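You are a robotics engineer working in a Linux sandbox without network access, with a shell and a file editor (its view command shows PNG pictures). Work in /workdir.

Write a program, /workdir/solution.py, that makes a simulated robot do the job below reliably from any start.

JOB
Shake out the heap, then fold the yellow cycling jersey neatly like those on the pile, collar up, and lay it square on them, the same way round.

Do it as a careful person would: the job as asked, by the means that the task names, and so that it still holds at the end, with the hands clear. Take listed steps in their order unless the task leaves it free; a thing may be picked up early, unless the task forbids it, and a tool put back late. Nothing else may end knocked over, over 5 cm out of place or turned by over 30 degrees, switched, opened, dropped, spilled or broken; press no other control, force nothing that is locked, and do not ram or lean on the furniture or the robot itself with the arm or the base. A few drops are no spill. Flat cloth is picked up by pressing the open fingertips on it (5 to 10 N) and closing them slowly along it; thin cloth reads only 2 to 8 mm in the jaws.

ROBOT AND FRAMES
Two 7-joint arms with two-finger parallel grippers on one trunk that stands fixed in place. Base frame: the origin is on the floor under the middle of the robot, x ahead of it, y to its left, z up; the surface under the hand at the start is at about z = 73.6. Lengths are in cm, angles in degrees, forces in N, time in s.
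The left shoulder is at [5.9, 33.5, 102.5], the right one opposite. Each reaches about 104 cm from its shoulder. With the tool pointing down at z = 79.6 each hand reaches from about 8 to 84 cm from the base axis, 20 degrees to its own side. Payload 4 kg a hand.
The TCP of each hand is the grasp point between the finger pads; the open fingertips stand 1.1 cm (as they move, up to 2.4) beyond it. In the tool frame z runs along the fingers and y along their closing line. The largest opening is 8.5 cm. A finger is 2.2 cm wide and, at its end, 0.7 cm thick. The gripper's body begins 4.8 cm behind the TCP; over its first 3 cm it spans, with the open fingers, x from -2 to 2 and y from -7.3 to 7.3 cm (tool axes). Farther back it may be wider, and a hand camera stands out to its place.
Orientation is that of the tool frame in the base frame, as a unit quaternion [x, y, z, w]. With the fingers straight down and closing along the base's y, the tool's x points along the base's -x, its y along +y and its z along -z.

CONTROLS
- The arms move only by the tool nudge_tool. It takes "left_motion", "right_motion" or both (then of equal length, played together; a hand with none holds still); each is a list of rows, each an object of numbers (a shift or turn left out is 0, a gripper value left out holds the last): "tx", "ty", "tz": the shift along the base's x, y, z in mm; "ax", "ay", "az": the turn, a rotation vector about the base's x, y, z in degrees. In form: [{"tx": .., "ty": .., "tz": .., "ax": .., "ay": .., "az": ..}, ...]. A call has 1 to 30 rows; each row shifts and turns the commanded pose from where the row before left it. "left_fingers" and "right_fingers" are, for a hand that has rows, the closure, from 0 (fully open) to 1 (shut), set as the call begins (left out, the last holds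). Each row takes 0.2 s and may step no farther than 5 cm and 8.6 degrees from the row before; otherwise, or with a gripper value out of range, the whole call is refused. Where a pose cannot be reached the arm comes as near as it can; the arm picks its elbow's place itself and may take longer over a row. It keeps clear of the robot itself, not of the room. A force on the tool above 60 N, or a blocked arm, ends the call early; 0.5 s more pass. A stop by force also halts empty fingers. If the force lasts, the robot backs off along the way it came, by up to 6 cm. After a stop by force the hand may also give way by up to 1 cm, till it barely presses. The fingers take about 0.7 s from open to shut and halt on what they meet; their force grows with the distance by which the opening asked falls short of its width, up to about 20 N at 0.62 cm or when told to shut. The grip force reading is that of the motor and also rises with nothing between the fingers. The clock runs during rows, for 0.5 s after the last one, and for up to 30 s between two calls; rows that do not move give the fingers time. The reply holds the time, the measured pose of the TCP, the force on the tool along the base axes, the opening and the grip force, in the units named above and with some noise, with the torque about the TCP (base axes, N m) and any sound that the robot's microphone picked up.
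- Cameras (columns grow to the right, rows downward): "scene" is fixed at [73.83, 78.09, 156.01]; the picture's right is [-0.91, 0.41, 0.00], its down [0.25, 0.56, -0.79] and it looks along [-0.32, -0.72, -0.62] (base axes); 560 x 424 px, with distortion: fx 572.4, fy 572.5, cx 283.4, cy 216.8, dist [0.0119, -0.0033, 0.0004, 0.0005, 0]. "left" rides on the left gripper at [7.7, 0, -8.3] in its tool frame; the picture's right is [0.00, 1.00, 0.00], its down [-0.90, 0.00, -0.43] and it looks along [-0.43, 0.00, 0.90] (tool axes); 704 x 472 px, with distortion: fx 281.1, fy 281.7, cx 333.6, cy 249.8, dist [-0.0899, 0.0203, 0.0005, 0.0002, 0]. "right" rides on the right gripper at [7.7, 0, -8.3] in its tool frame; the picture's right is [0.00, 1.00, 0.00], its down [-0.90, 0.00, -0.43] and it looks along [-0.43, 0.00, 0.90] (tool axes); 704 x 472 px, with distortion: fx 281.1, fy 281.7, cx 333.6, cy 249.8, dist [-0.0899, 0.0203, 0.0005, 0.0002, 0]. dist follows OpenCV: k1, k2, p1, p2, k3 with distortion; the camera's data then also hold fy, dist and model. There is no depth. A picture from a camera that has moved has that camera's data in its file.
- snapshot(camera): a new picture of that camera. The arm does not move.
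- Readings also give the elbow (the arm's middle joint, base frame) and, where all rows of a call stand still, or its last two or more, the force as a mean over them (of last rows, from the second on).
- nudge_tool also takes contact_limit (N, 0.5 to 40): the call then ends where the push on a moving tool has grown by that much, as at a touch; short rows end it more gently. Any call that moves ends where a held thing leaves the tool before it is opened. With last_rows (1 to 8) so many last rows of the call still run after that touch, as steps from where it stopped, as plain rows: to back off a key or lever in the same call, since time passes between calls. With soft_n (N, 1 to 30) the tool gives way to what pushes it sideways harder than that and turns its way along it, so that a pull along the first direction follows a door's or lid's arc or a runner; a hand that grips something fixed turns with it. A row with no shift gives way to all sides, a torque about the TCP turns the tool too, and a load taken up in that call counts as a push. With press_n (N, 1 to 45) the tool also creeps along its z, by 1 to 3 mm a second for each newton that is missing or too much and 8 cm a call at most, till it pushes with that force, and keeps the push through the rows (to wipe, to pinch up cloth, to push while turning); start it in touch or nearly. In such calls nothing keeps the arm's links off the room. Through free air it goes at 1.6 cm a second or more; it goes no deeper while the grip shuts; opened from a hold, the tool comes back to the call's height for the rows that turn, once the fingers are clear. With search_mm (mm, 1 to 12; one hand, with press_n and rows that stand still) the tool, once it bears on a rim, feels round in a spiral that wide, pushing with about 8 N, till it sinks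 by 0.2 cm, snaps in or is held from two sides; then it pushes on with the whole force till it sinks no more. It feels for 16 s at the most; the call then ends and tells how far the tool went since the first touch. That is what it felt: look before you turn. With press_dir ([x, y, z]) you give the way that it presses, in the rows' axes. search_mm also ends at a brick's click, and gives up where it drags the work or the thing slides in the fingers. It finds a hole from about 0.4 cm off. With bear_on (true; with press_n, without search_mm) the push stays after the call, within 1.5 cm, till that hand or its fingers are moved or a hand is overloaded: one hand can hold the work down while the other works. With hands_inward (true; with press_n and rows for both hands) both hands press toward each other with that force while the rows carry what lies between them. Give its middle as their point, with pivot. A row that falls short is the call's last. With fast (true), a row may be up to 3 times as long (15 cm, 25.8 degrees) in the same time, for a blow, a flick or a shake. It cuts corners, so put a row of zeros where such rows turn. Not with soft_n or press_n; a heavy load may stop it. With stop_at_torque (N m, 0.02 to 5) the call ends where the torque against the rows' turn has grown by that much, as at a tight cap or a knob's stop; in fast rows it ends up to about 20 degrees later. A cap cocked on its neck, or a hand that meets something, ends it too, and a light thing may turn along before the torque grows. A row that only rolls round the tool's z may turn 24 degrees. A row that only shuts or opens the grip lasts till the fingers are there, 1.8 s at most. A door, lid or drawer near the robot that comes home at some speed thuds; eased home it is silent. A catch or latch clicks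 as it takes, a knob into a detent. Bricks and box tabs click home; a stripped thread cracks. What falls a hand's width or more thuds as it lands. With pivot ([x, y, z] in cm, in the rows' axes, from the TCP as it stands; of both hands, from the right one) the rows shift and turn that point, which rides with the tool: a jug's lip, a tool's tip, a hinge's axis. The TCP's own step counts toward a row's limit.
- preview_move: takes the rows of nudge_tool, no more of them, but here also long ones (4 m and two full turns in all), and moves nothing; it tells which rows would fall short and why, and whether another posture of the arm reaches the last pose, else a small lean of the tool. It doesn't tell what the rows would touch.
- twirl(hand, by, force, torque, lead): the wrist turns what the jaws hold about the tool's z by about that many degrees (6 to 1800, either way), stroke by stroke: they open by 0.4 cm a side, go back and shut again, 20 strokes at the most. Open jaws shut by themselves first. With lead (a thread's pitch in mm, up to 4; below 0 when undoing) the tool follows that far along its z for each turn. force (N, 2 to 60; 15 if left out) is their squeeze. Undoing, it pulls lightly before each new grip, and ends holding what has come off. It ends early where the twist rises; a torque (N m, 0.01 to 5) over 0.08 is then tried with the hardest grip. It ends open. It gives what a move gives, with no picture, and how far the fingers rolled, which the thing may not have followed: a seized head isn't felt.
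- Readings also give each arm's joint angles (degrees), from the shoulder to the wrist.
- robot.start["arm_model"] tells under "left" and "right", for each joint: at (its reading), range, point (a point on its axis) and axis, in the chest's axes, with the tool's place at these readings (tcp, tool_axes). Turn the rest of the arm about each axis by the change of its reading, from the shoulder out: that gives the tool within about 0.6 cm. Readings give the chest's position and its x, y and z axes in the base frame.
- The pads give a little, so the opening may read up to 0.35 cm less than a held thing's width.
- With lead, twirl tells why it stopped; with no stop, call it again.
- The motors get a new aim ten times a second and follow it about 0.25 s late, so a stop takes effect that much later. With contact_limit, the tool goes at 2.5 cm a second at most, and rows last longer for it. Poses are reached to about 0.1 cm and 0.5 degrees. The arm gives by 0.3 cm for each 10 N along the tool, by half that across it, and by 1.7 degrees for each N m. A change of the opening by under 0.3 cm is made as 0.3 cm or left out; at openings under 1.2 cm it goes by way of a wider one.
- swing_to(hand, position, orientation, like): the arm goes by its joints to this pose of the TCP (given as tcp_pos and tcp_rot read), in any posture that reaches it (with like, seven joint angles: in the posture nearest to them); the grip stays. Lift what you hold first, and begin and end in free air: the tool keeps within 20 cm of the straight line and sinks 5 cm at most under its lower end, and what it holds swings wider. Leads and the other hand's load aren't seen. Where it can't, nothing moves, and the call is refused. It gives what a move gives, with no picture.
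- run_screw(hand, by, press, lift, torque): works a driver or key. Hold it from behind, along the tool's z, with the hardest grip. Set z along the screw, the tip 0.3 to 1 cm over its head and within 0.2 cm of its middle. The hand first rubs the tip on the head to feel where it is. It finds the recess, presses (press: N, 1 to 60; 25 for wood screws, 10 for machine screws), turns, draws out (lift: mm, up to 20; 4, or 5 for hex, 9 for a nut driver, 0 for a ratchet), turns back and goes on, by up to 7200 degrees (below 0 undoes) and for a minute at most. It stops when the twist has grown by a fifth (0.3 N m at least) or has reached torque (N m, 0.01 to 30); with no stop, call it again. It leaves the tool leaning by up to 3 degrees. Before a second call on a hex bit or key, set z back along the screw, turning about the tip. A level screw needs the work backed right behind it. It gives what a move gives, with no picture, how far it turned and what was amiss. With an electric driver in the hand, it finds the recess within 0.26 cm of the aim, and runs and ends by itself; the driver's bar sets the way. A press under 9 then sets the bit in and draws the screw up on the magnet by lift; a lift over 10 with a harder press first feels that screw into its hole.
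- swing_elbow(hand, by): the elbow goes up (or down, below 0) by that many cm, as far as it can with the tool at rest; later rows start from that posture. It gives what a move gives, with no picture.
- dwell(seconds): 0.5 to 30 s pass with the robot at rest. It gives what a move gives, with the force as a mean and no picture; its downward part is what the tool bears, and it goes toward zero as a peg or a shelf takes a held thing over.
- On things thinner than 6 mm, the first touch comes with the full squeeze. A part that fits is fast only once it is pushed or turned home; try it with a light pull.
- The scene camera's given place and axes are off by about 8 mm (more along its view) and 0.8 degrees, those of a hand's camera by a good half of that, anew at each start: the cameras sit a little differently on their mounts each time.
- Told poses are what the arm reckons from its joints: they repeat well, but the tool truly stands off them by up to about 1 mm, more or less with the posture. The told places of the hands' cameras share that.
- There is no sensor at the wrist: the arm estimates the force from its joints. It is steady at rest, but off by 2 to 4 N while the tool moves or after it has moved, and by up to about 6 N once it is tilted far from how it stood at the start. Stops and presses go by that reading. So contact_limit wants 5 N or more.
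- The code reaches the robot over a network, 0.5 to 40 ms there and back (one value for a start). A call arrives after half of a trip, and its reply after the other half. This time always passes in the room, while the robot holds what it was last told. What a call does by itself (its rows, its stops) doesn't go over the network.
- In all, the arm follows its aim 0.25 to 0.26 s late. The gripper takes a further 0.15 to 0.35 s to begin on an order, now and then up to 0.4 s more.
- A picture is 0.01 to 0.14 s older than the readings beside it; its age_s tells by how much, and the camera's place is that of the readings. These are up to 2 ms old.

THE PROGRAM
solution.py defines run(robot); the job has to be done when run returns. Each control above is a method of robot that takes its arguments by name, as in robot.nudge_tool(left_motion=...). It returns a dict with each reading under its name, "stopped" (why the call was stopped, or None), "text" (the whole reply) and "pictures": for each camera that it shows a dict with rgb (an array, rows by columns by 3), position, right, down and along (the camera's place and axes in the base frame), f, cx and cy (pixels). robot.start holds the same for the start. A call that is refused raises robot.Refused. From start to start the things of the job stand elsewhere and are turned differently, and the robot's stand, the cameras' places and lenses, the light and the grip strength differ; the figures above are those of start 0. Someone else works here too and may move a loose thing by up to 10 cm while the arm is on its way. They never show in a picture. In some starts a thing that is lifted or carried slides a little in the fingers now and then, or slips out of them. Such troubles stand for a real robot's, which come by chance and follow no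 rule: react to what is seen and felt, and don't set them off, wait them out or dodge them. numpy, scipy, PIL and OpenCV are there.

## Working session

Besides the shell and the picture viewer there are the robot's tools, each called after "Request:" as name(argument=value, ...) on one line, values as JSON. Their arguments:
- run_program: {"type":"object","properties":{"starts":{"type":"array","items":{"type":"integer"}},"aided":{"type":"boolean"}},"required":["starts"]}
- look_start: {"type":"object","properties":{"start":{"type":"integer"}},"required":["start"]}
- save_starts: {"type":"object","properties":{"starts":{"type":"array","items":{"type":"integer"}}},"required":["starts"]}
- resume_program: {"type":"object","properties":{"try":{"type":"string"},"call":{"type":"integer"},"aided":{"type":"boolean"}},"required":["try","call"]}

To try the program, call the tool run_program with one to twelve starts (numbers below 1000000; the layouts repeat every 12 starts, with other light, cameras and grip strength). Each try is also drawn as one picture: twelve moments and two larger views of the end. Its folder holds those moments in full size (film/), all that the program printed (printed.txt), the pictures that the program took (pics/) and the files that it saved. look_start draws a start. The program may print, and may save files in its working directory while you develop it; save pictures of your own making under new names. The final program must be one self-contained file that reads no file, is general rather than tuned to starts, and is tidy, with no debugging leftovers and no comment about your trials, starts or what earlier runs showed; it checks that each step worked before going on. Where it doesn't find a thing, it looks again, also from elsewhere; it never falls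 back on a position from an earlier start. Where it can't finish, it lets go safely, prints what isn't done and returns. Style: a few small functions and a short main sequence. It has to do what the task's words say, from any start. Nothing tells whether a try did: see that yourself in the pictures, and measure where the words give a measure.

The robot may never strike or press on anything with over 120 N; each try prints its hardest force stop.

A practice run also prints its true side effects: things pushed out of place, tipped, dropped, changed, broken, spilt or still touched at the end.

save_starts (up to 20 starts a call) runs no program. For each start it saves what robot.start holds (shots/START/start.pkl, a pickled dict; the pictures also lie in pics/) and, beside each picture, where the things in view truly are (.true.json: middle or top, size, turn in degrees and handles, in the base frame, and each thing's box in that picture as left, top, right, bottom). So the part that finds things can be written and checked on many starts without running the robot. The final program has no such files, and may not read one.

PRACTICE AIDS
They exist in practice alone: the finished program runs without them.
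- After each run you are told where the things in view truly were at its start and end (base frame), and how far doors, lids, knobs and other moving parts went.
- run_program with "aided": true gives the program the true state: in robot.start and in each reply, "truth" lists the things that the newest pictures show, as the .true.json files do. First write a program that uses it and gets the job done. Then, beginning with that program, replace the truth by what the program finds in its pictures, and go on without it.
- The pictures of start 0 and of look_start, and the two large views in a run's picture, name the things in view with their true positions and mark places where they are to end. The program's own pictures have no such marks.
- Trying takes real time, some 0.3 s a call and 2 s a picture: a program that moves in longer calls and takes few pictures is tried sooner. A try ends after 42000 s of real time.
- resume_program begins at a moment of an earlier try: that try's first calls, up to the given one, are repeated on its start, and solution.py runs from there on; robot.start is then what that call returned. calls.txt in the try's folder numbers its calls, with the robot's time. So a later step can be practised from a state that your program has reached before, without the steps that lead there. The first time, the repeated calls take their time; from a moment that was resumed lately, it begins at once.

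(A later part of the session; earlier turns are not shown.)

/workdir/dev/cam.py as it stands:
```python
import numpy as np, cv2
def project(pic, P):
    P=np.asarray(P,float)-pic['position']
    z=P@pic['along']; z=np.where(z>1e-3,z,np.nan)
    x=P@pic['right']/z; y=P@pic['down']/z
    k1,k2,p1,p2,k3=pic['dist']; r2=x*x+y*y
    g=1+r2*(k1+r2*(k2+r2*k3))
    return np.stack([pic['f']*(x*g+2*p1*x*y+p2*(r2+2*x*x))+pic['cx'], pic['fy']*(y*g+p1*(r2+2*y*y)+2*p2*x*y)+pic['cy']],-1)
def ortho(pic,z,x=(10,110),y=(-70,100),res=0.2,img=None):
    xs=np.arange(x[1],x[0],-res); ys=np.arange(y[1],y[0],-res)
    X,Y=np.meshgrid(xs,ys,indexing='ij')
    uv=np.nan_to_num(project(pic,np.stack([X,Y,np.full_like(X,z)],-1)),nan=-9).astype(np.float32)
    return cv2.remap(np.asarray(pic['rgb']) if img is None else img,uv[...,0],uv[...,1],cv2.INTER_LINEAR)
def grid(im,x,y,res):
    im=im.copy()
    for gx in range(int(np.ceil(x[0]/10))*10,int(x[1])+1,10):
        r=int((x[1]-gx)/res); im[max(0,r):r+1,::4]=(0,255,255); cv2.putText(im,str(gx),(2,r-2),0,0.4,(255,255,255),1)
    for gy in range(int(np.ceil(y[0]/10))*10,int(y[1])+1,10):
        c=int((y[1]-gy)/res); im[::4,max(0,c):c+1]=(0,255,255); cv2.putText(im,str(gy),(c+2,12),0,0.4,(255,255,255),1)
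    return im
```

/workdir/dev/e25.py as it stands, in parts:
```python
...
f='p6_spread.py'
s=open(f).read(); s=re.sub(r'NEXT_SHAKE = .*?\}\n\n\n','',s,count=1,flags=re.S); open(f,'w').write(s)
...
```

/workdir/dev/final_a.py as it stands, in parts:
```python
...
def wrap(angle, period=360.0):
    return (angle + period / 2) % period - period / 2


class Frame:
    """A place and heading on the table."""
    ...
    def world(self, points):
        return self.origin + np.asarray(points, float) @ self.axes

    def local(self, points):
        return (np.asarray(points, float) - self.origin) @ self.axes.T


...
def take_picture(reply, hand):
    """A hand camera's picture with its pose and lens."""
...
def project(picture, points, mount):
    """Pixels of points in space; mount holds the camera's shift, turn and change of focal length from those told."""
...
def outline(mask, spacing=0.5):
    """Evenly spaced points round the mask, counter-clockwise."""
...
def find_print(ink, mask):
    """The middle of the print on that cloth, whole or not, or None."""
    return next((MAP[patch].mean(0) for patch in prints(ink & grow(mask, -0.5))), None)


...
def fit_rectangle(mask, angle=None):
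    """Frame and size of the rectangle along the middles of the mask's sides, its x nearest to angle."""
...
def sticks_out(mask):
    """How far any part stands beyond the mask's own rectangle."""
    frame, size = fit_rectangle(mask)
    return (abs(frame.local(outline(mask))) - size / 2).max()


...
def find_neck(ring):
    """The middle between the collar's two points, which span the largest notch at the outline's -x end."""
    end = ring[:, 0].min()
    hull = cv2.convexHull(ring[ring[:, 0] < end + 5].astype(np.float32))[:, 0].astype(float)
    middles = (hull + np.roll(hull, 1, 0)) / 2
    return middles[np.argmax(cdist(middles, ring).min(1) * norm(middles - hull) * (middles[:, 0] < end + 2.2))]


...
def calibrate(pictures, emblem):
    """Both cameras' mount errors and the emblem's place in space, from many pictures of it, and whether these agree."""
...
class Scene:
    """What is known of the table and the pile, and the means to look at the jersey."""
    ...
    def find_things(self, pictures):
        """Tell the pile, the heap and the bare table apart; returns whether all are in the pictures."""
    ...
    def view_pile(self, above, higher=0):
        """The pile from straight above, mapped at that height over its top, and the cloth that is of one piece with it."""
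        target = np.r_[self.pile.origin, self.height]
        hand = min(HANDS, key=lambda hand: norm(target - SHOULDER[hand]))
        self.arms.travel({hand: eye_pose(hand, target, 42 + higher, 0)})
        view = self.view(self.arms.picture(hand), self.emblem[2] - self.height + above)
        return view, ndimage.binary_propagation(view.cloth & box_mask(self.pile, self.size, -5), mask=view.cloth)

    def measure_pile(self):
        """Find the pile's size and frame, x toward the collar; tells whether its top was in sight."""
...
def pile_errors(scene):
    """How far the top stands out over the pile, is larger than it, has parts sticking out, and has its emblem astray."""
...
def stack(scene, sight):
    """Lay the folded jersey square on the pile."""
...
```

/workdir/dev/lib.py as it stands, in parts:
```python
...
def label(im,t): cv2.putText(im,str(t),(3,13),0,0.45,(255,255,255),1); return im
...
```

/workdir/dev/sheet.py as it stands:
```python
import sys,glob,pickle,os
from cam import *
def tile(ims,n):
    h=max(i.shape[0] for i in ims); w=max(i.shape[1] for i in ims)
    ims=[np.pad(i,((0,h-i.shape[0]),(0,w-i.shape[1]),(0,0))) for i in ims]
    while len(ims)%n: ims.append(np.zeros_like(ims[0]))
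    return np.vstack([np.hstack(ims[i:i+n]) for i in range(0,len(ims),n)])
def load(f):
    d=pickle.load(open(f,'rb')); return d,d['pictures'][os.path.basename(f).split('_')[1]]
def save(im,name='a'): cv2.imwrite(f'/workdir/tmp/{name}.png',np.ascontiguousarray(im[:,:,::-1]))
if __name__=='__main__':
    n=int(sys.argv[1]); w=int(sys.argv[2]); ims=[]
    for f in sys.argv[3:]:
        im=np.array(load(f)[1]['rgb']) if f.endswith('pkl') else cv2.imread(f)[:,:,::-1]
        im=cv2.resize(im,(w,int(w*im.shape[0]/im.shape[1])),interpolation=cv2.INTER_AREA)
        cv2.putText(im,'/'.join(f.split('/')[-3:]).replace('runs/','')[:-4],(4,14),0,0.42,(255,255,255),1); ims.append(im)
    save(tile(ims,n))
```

```bash
cd /workdir/dev; cat > clean.py <<'E'
"""clean.py RUN starts: measure hook-free runs from their pictures"""
from lib import *
from multiprocessing import Pool
def pic(f):
    j=json.load(open(f[:-4]+'.json')); j['rgb']=cv2.imread(f)[:,:,::-1].copy(); h=os.path.basename(f)[:-4].split('_')[1]
    return take_picture({'pictures':{h:j}},h)
def files(run,s): return sorted((f for f in glob.glob(f'../runs/{run}_start{s}/pics/*.png') if 'scene' not in f),key=lambda f:(int(os.path.basename(f).split('_')[0]),f))
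class A:
    def travel(s,*a): pass
    def picture(s,h): return s.p
def scene_for(run,s):
    c=f'/workdir/tmp/sc_{run}_{s}.pkl'
    if os.path.exists(c):
        sc=Scene(A()); d=pickle.load(open(c,'rb'))
        for k,v in d.items(): setattr(sc,k,Frame(*v[1:]) if isinstance(v,tuple) else v)
        return sc
    fs=files(run,s); P=[pic(f) for f in fs[:17]]; sc=Scene(A()); assert sc.find_things(P[:4])
    sc.emblem[2]=77.5; sc.mounts,sc.emblem,ok=calibrate(P[4:16],sc.emblem); assert ok
    sc.height=sc.emblem[2]-4.2; sc.arms.p=P[16]; assert sc.measure_pile()
    pickle.dump({k:('F',v.origin,v.angle) if isinstance(v,Frame) else v for k,v in vars(sc).items() if k!='arms'},open(c,'wb'))
    return sc
def fine(sc,p,z,fr,K=13,R=16):
    u=np.arange(R,-R,-1/K); G=fr.world(np.stack(np.meshgrid(u,u,indexing='ij'),-1))
    return cv2.remap(p.rgb,project(p,np.dstack([G,np.full(G.shape[:2],z)]),sc.mounts[p.hand]).astype(np.float32),None,cv2.INTER_CUBIC)
def one(a):
    run=sys.argv[1]; s,k=(a+':-1').split(':')[:2]; K=int(os.environ.get('K',13))
    sc=scene_for(run,s); fs=files(run,s); f=fs[16] if k=='p' else fs[-1] if k=='-1' else next(f for f in fs if os.path.basename(f).startswith(k+'_'))
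    p=pic(f); sc.arms.p=p
    im=fine(sc,p,sc.emblem[2]+(-.3 if k=='p' else 2.3),sc.pile,K)
    for m,c in ((0,(0,0,255)),(2.5,(255,0,0))): cv2.rectangle(im,(int((16-10.75-m)*K),int((16-12.2-m)*K)),(int((16+10.75+m)*K),int((16+12.2+m)*K)),c,1)
    return label(im,a),f"{a} pile {sc.pile.origin.round(1)} {sc.pile.angle:.1f} size {sc.size.round(1)} top {sc.emblem[2]:.1f} errors {pile_errors(sc).round(1)}"
if __name__=='__main__':
    r=Pool(6).map(one,sys.argv[2:]); print(*[x[1] for x in r],sep='\n'); save(tile([x[0] for x in r],int(os.environ.get('N',4))))
E
timeout 560 python3 clean.py 025 52 53 54 55 56 57 58 59 60 61 62 63
```

```text
52 pile [ 54.4 -20.9] -0.3 size [22.9 20.7] top 77.2 errors [0.6 0.9 0.4 1.1]
53 pile [ 48.2 -15.6] -8.9 size [22.8 20.6] top 78.4 errors [0.9 1.7 1.4 1.1]
54 pile [ 54.  -22.1] -18.0 size [23.  20.8] top 77.3 errors [0.6 0.8 0.5 0.7]
55 pile [ 44.6 -49.1] -10.5 size [22.8 20.6] top 78.7 errors [1.8 2.7 1.3 1.4]
56 pile [ 42.9 -25.8] -5.1 size [22.9 20.7] top 76.7 errors [1.  1.7 0.3 0.7]
57 pile [ 46.3 -30.2] -12.2 size [23.  20.9] top 78.5 errors [1.1 2.1 0.3 1.3]
58 pile [ 42.3 -32.2] -10.2 size [22.9 20.7] top 77.0 errors [1.2 1.4 0.2 1.9]
59 pile [ 46.2 -38.3] -5.9 size [22.9 20.6] top 78.8 errors [1.2 1.7 1.  0.6]
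60 pile [ 50.5 -21.6] 2.5 size [23.2 20.8] top 77.1 errors [1.6 2.3 0.5 1.8]
61 pile [ 49.7 -29.2] -1.0 size [23.  20.9] top 77.6 errors [1.2 1.6 1.  1.8]
62 pile [ 62.3 -40.9] -6.5 size [23.  20.8] top 77.3 errors [1.8 2.9 0.4 1.6]
63 pile [47.7 -8.4] -5.1 size [23.  20.8] top 77.9 errors [0.6 0.8 0.6 0.7]
```

View /workdir/tmp/a.png

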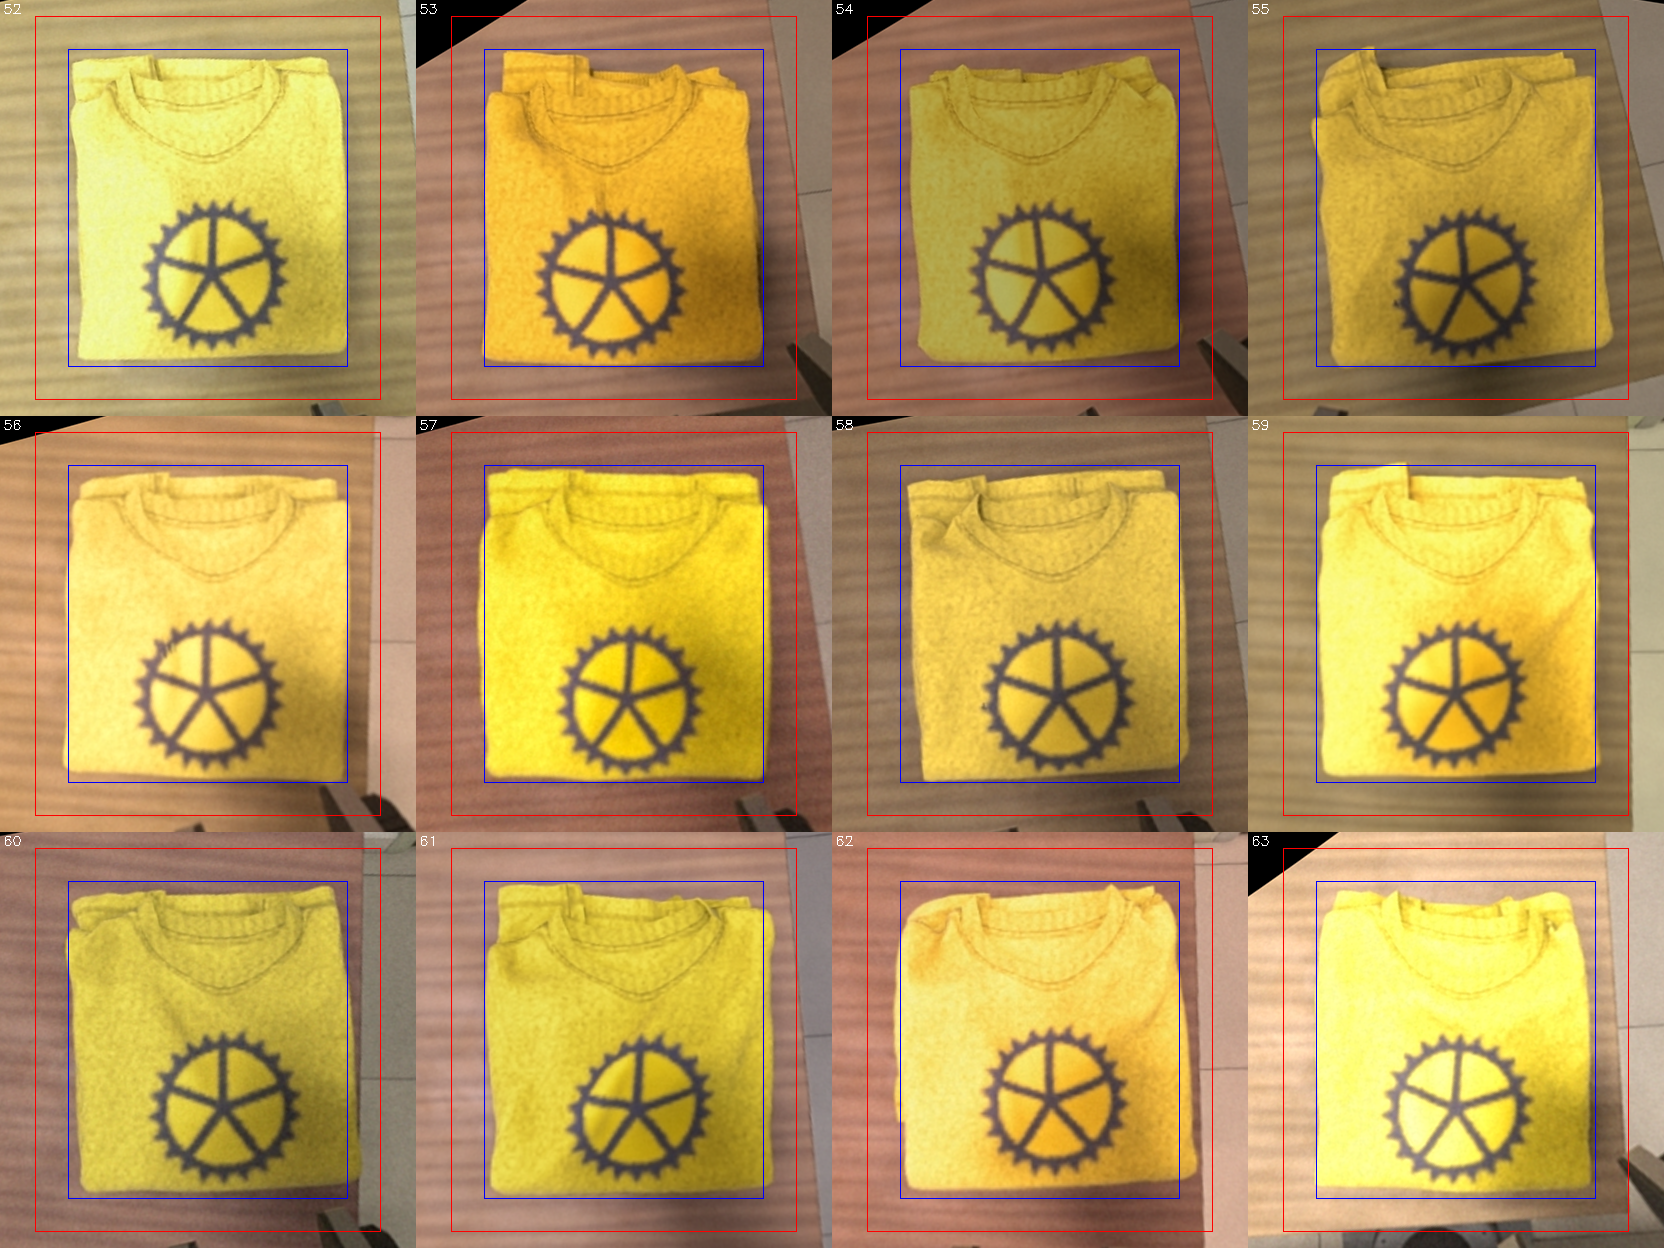

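```bash
cd /workdir/dev; ls ../runs/025_start54/pics | grep png | tr '\n' ' '; echo; cat > meas.py <<'E'
from clean import *
def m(s):
    sc=scene_for(sys.argv[1],s); fs=files(sys.argv[1],s); out=[s]
    for f,z in ((fs[16],-1),(fs[-1],1.7)):
        sc.arms.p=pic(f); v,pile=sc.view_pile(z); fr,size=fit_rectangle(pile,sc.pile.angle); r=sc.pile.local(outline(pile))
        out.append(f"fit {size.round(1)} ext {np.ptp(fr.local(outline(pile)),axis=0).round(1)}")
    out.append(f"turn {wrap(fr.angle-sc.pile.angle):.1f} edges {(np.r_[r.max(0),-r.min(0)]-[12.2,10.75]*2).round(1)} out {sticks_out(pile):.1f} neck y {fr.local(sc.pile.world(find_neck(-r)*-1))[1]:.1f} emb y {fr.local(find_print(v.ink,pile))[1]:.1f}")
    return ' | '.join(out)
print(*Pool(6).map(m,sys.argv[2:]),sep='\n')
E
timeout 500 python3 meas.py 025 52 53 54 55 56 57 58 59 60 61 62 63
```

```text
000_left.png 000_right.png 000_scene.png 005_left.png 006_right.png 017_left.png 020_left.png 022_left.png 025_left.png 027_left.png 030_left.png 034_right.png 037_right.png 039_right.png 042_right.png 044_right.png 047_right.png 048_right.png 054_left.png 055_right.png 059_left.png 076_left.png 077_right.png 081_left.png 082_right.png 100_left.png 101_right.png 105_left.png 106_right.png 123_left.png 124_right.png 128_left.png 129_right.png 144_left.png 145_right.png 149_left.png 150_right.png 163_left.png 164_right.png 167_left.png 168_right.png 181_left.png 182_right.png 186_left.png 187_right.png 198_left.png 199_right.png 202_left.png 203_right.png 218_left.png 219_right.png 223_right.png 226_left.png 227_right.png 241_right.png 247_right.png 264_left.png 265_right.png 268_left.png 282_left.png 283_right.png 286_left.png 287_right.png 302_left.png 303_right.png 306_right.png 307_left.png 322_left.png 323_right.png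 326_left.png 327_right.png 340_left.png 341_right.png 345_left.png 346_right.png 356_left.png 357_right.png 360_left.png 361_right.png 373_left.png 374_right.png 377_left.png 378_right.png 390_left.png 391_right.png 394_left.png 395_right.png 409_left.png 410_right.png 413_right.png 416_left.png 417_right.png 431_right.png 
52 | fit [22.9 20.7] ext [23.5 21.3] | fit [23.1 20.6] ext [23.6 21.2] | turn 1.6 edges [-0.4 -0.1 -0.5 -0.1] out 0.4 neck y -1.3 emb y 0.0
53 | fit [22.8 20.6] ext [23.4 21.2] | fit [22.8 21. ] ext [24.4 21.9] | turn -0.1 edges [ 0.   0.3 -0.   0.1] out 1.4 neck y -1.2 emb y 1.0
54 | fit [23.  20.8] ext [23.5 21.3] | fit [22.7 20.2] ext [23.4 20.9] | turn 2.3 edges [-0.4 -0.6 -0.2  0.2] out 0.6 neck y -0.6 emb y 0.5
55 | fit [22.8 20.6] ext [23.4 21.3] | fit [23.2 21.4] ext [24.9 22.2] | turn 3.6 edges [0.1 0.4 0.  1.3] out 1.3 neck y -0.5 emb y 0.3
56 | fit [22.9 20.7] ext [23.5 21.4] | fit [23.3 21.7] ext [23.7 22.1] | turn -1.4 edges [-0.4  0.4  0.   0.3] out 0.3 neck y -0.5 emb y -0.0
57 | fit [23.  20.9] ext [23.6 21.4] | fit [23.7 22.5] ext [24.3 22.9] | turn -0.2 edges [-0.1  0.7 -0.   0.7] out 0.3 neck y -0.7 emb y -0.3
58 | fit [22.9 20.7] ext [23.5 21.4] | fit [23.3 21.1] ext [23.7 21.4] | turn 2.7 edges [-0.1 -0.4 -0.   0.8] out 0.2 neck y 2.7 emb y -0.4
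59 | fit [22.9 20.6] ext [23.4 21.3] | fit [23.2 21.3] ext [24.3 21.9] | turn -0.4 edges [ 0.3  0.  -0.3  0.3] out 1.0 neck y -1.9 emb y 0.4
60 | fit [23.2 20.8] ext [23.8 21.5] | fit [23.1 21.7] ext [23.8 22.3] | turn 2.7 edges [-0.3  0.3 -0.3  1.2] out 0.5 neck y -2.6 emb y -0.6
61 | fit [23.  20.9] ext [23.7 21.4] | fit [23.  21.9] ext [24.1 22.4] | turn -0.5 edges [-0.   0.  -0.3  0.9] out 1.0 neck y -1.6 emb y -0.7
62 | fit [23.  20.8] ext [23.7 21.5] | fit [22.8 22.5] ext [23.3 23.2] | turn 3.1 edges [-0.2  0.6 -0.6  1.4] out 0.4 neck y -0.9 emb y -0.7
63 | fit [23.  20.8] ext [23.6 21.3] | fit [22.6 21. ] ext [23.5 21.3] | turn 0.2 edges [-0.7  0.2 -0.3 -0.3] out 0.5 neck y -0.1 emb y -0.2
```

```bash
cd /workdir/dev; N=3 timeout 500 python3 clean.py 025 54:p 54:241 54; cp ../tmp/a.png ../tmp/b.png; P=../runs/025_start54/pics; python3 sheet.py 3 600 $P/144_left.png $P/163_left.png $P/181_left.png $P/198_left.png $P/218_left.png $P/264_left.png $P/340_left.png $P/356_left.png $P/373_left.png
```

```text
54:p pile [ 54.  -22.1] -18.0 size [23.  20.8] top 77.3 errors [-0.3 -0.9  0.3  0.3]
54:241 pile [ 54.  -22.1] -18.0 size [23.  20.8] top 77.3 errors [1.1 2.  1.4 1.6]
54 pile [ 54.  -22.1] -18.0 size [23.  20.8] top 77.3 errors [0.6 0.8 0.5 0.7]
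```

View /workdir/tmp/b.png

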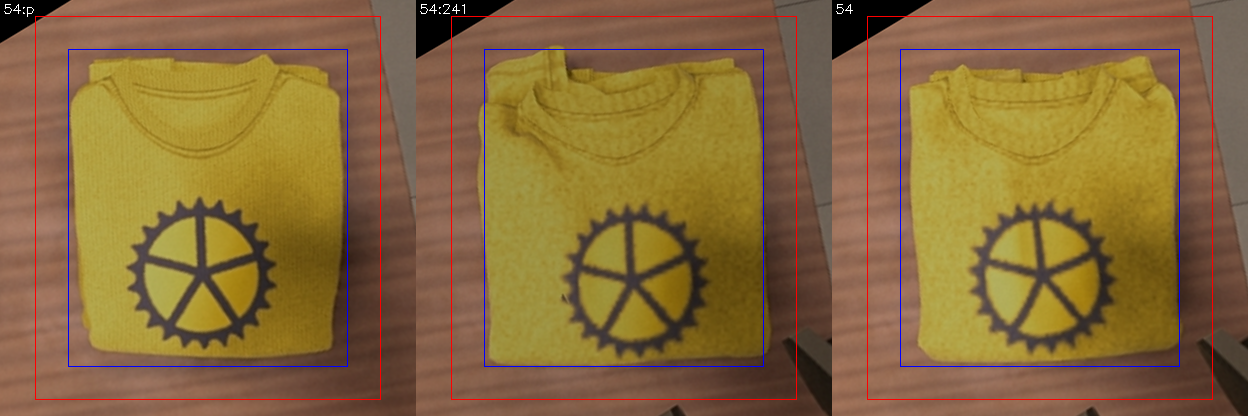

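View /workdir/tmp/a.png

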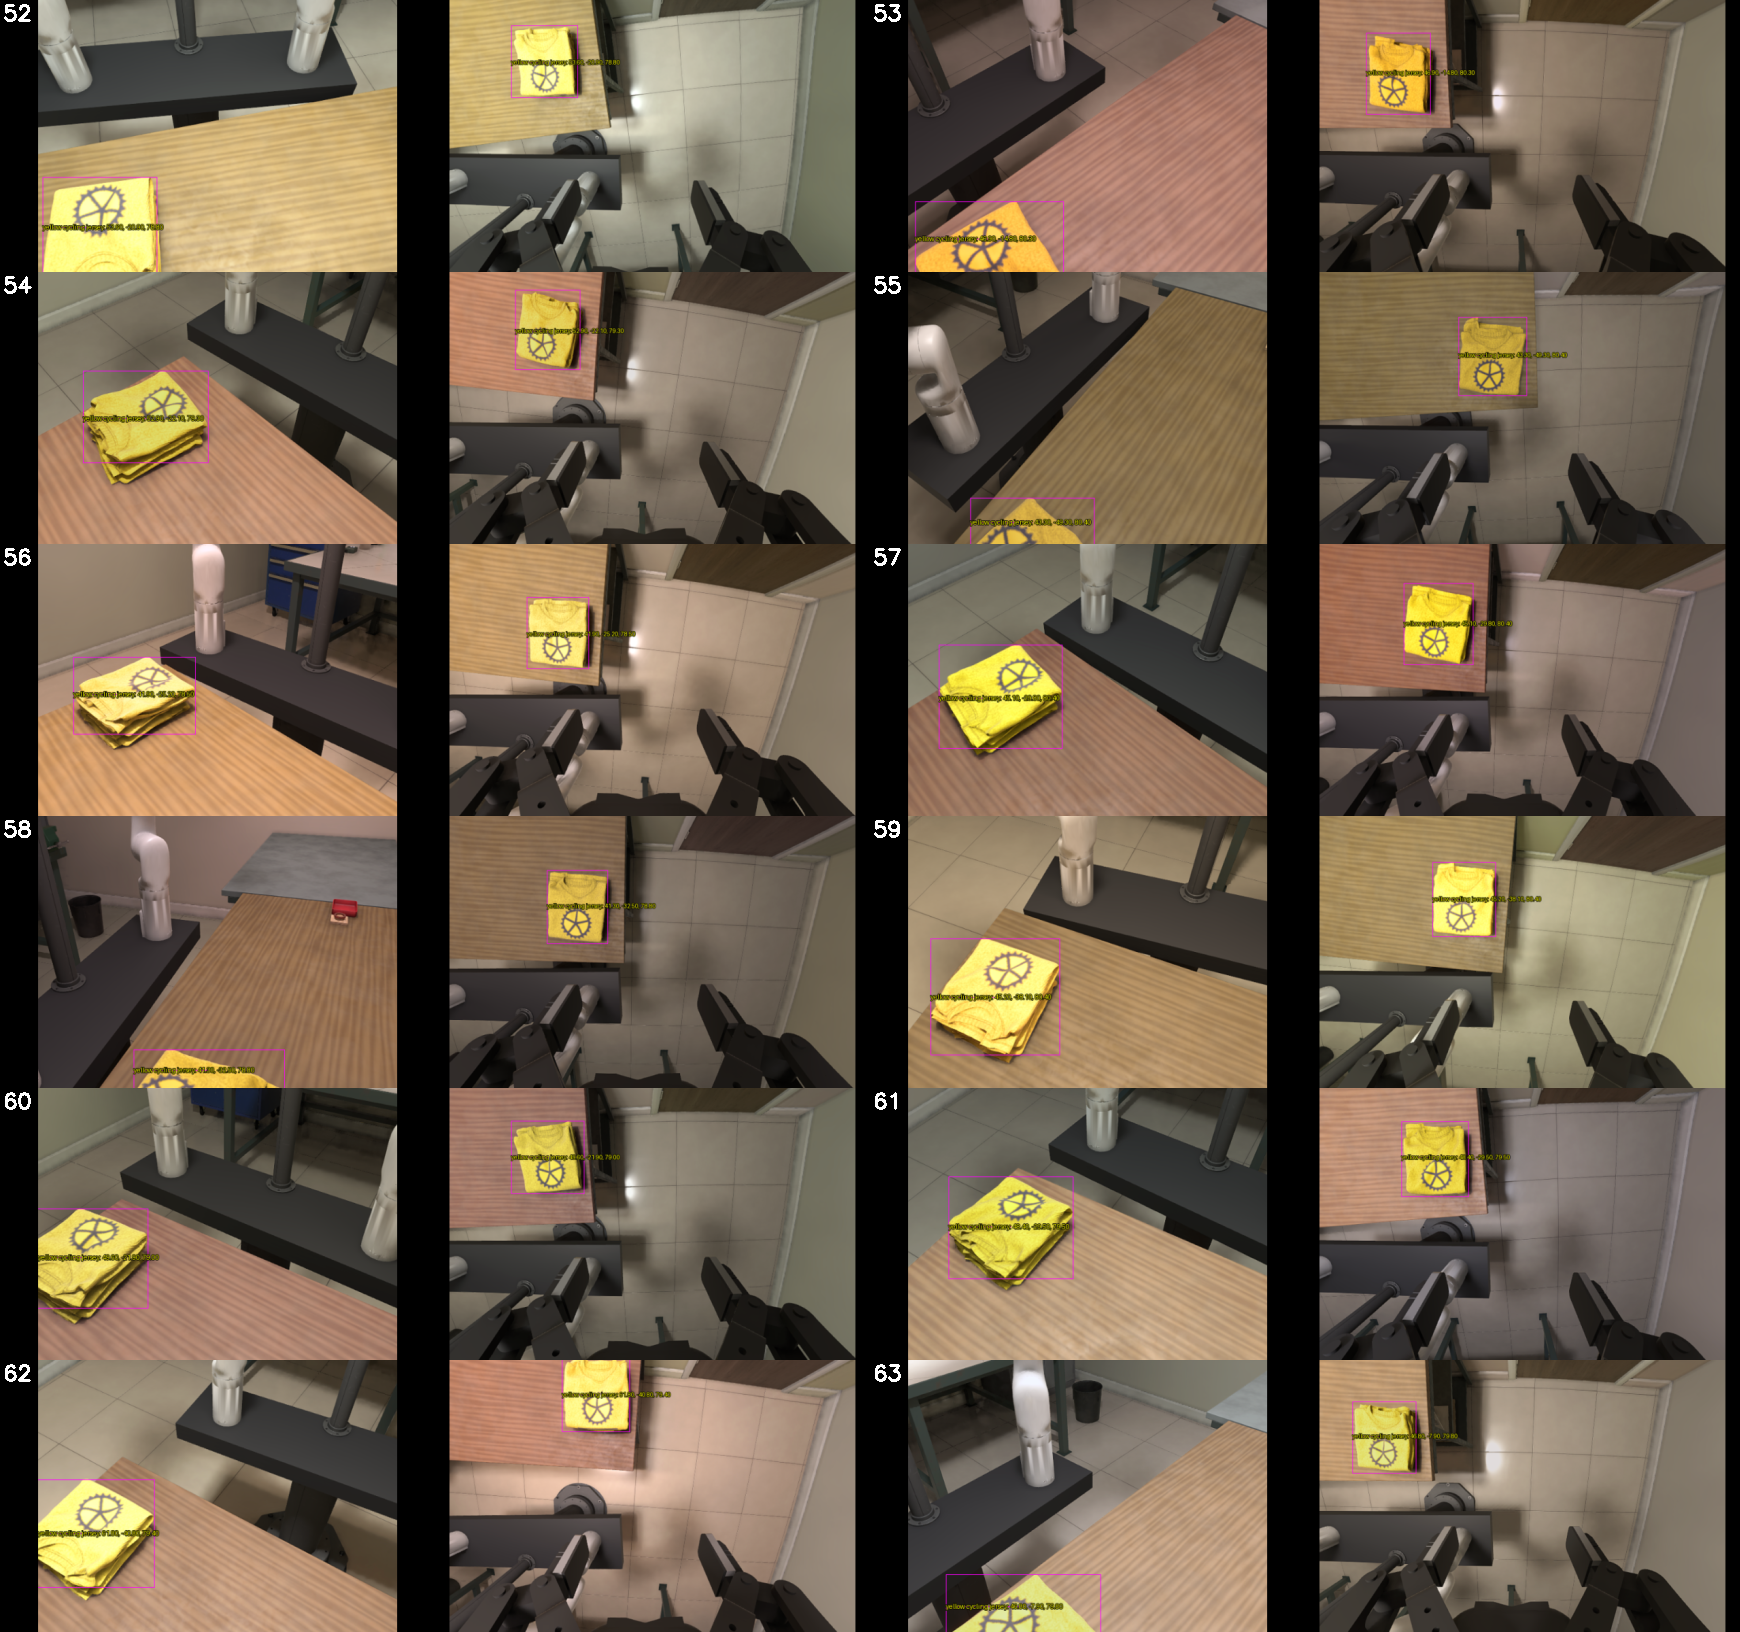

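```bash
cd /workdir; cmp solution.py runs/025_start52/solution.py && echo "same as the file that ran"; grep -nE "open\(|pickle|truth|imwrite|imread|VAR|peek|start [0-9]|trial" solution.py
for s in $(seq 52 63); do echo -n "$s: "; ls runs/025_start$s/pics | grep png | tail -n +19 | sed 's/_left.png/L/;s/_right.png/R/' | tr '\n' ' '; echo " ($(ls runs/025_start$s/pics | grep -c png))"; done
cd dev; python3 - <<'E'
import cv2,numpy as np
from sheet import tile,save
ims=[]
for s in range(52,64):
    im=cv2.imread(f'../runs/025_start{s}/film.png')[600:,:,::-1]; im=cv2.resize(im,None,fx=.68,fy=.68,interpolation=cv2.INTER_AREA)
    cv2.putText(im,str(s),(3,20),0,.7,(255,255,255),2); ims.append(im)
save(tile(ims,2))
E
```

```text
same as the file that ran
52: 054L 055R 059L 075L 076R 080L 081R 099L 100R 104L 105R 122L 123R 127L 128R 142L 143R 147L 148R 159L 160R 163L 164R 178L 179R 182L 183R 196L 197R 201R 204L 205R 221R  (51)
53: 054L 055R 060L 075L 076R 080L 081R 099L 100R 104L 105R 122L 123R 127L 128R 140L 141R 144L 145R 158L 159R 163L 164R 178L 179R 183R 186L 187R 203R  (47)
54: 054L 055R 059L 076L 077R 081L 082R 100L 101R 105L 106R 123L 124R 128L 129R 144L 145R 149L 150R 163L 164R 167L 168R 181L 182R 186L 187R 198L 199R 202L 203R 218L 219R 223R 226L 227R 241R 247R 264L 265R 268L 282L 283R 286L 287R 302L 303R 306R 307L 322L 323R 326L 327R 340L 341R 345L 346R 356L 357R 360L 361R 373L 374R 377L 378R 390L 391R 394L 395R 409L 410R 413R 416L 417R 431R  (93)
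55: 055L 056R 060L 075L 076R 080L 081R 098L 099R 103L 104R 122L 123R 126L 127R 141L 142R 146L 147R 159L 160R 164R 165L 177L 178R 181L 182R 199L 200R 204R 207L 208R 223R  (51)
56: 054L 055R 059L 074L 075R 079L 080R 097L 098R 102L 103R 120L 121R 125L 126R 140L 141R 145L 146R 157L 158R 162L 163R 175L 176R 180L 181R 194L 195R 198R 201L 202R 218R  (51)
57: 054L 055R 059L 075L 076R 080L 081R 099L 100R 104L 105R 122L 123R 127L 128R 142L 143R 147L 148R 161L 162R 166L 167R 180L 181R 185L 186R 199L 200R 203R 207L 208R 223R  (51)
58: 053L 054R 058L 074L 075R 079L 080R 097L 098R 102L 103R 119L 120R 124L 125R 139L 140R 144L 145R 157L 158R 162L 163R 175L 176R 179L 180R 196L 197R 200R 203L 204R 220R  (51)
59: 054L 055R 059L 074L 075R 079L 080R 098L 099R 102L 103R 121L 122R 126L 127R 141L 142R 145L 146R 159L 160R 163R 164L 175L 176R 180L 181R 198L 199R 202R 205L 206R 221R  (51)
60: 054L 055R 059L 075L 076R 080L 081R 098L 099R 103L 104R 122L 123R 127L 128R 143L 144R 147L 148R 161L 162R 165L 166R 178L 179R 183L 184R 199L 200R 203R 206L 207R 223R  (51)
61: 054L 055R 059L 074L 075R 079L 080R 098L 099R 102L 103R 120L 121R 125L 126R 141L 142R 145L 146R 159L 160R 163L 164R 178L 179R 182L 183R 198L 199R 203R 206L 207R 221R  (51)
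62: 053L 054R 058L 076L 077R 081L 082R 100L 101R 104L 105R 124L 125R 128L 129R 145L 146R 150L 151R 165L 166R 170R 171L 185L 186R 190L 191R 205L 206R 210R 213L 214R 229R  (51)
63: 054L 055R 060L 075L 076R 080L 081R 099L 100R 104L 105R 122L 123R 127L 128R 143L 144R 153L 154R 169L 170R 173L 174R 186L 187R 191L 192R 205L 206R 209R 213L 214R 228R  (51)
```

View /workdir/tmp/a.png

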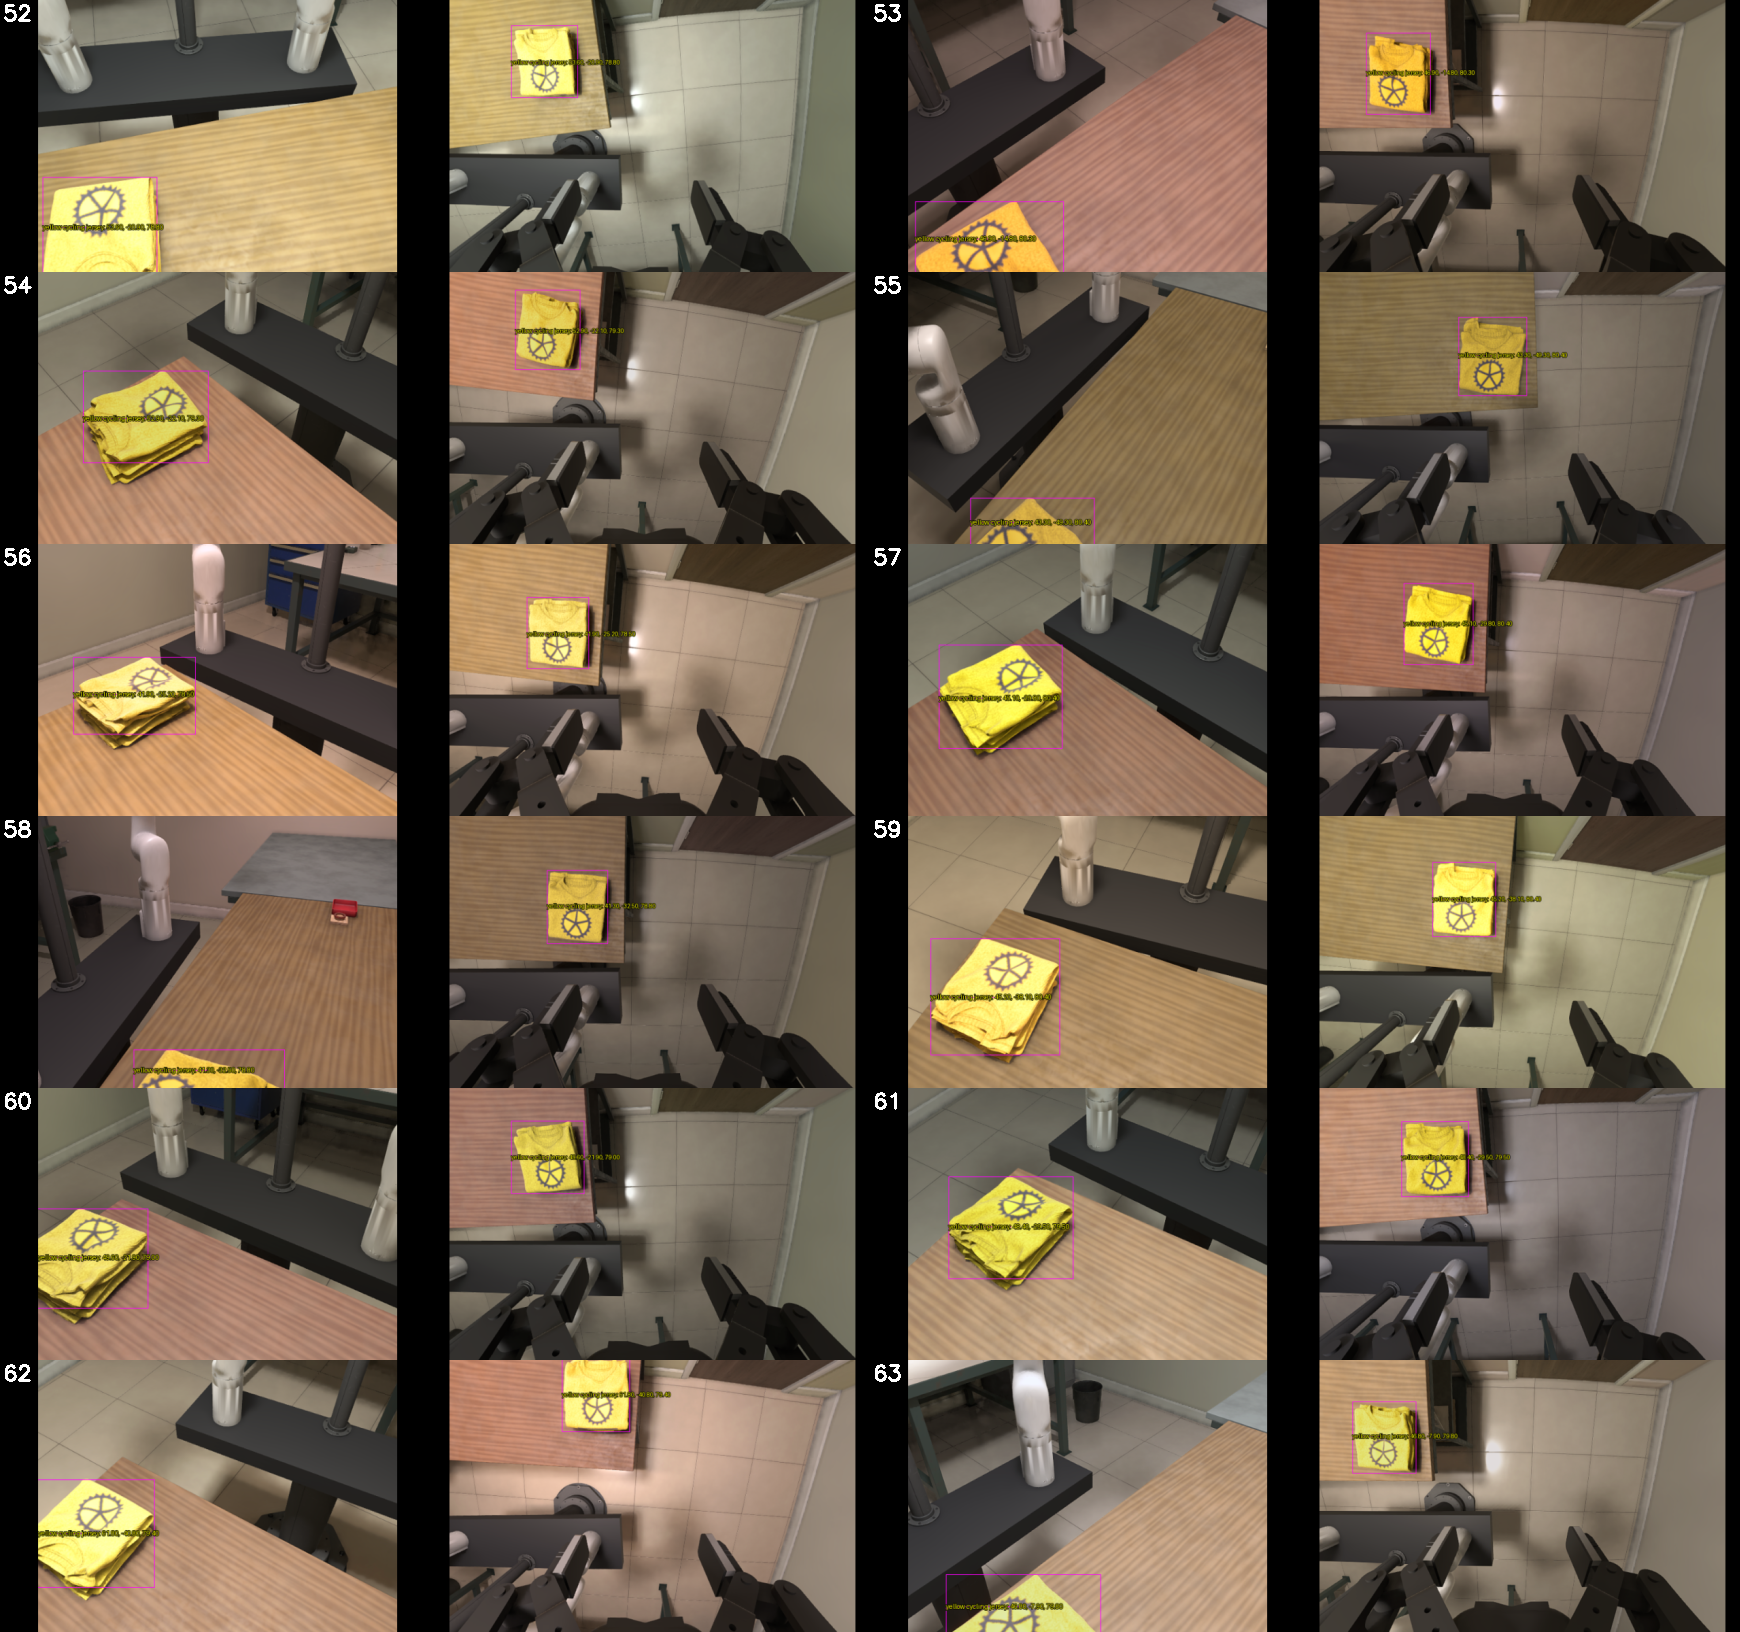

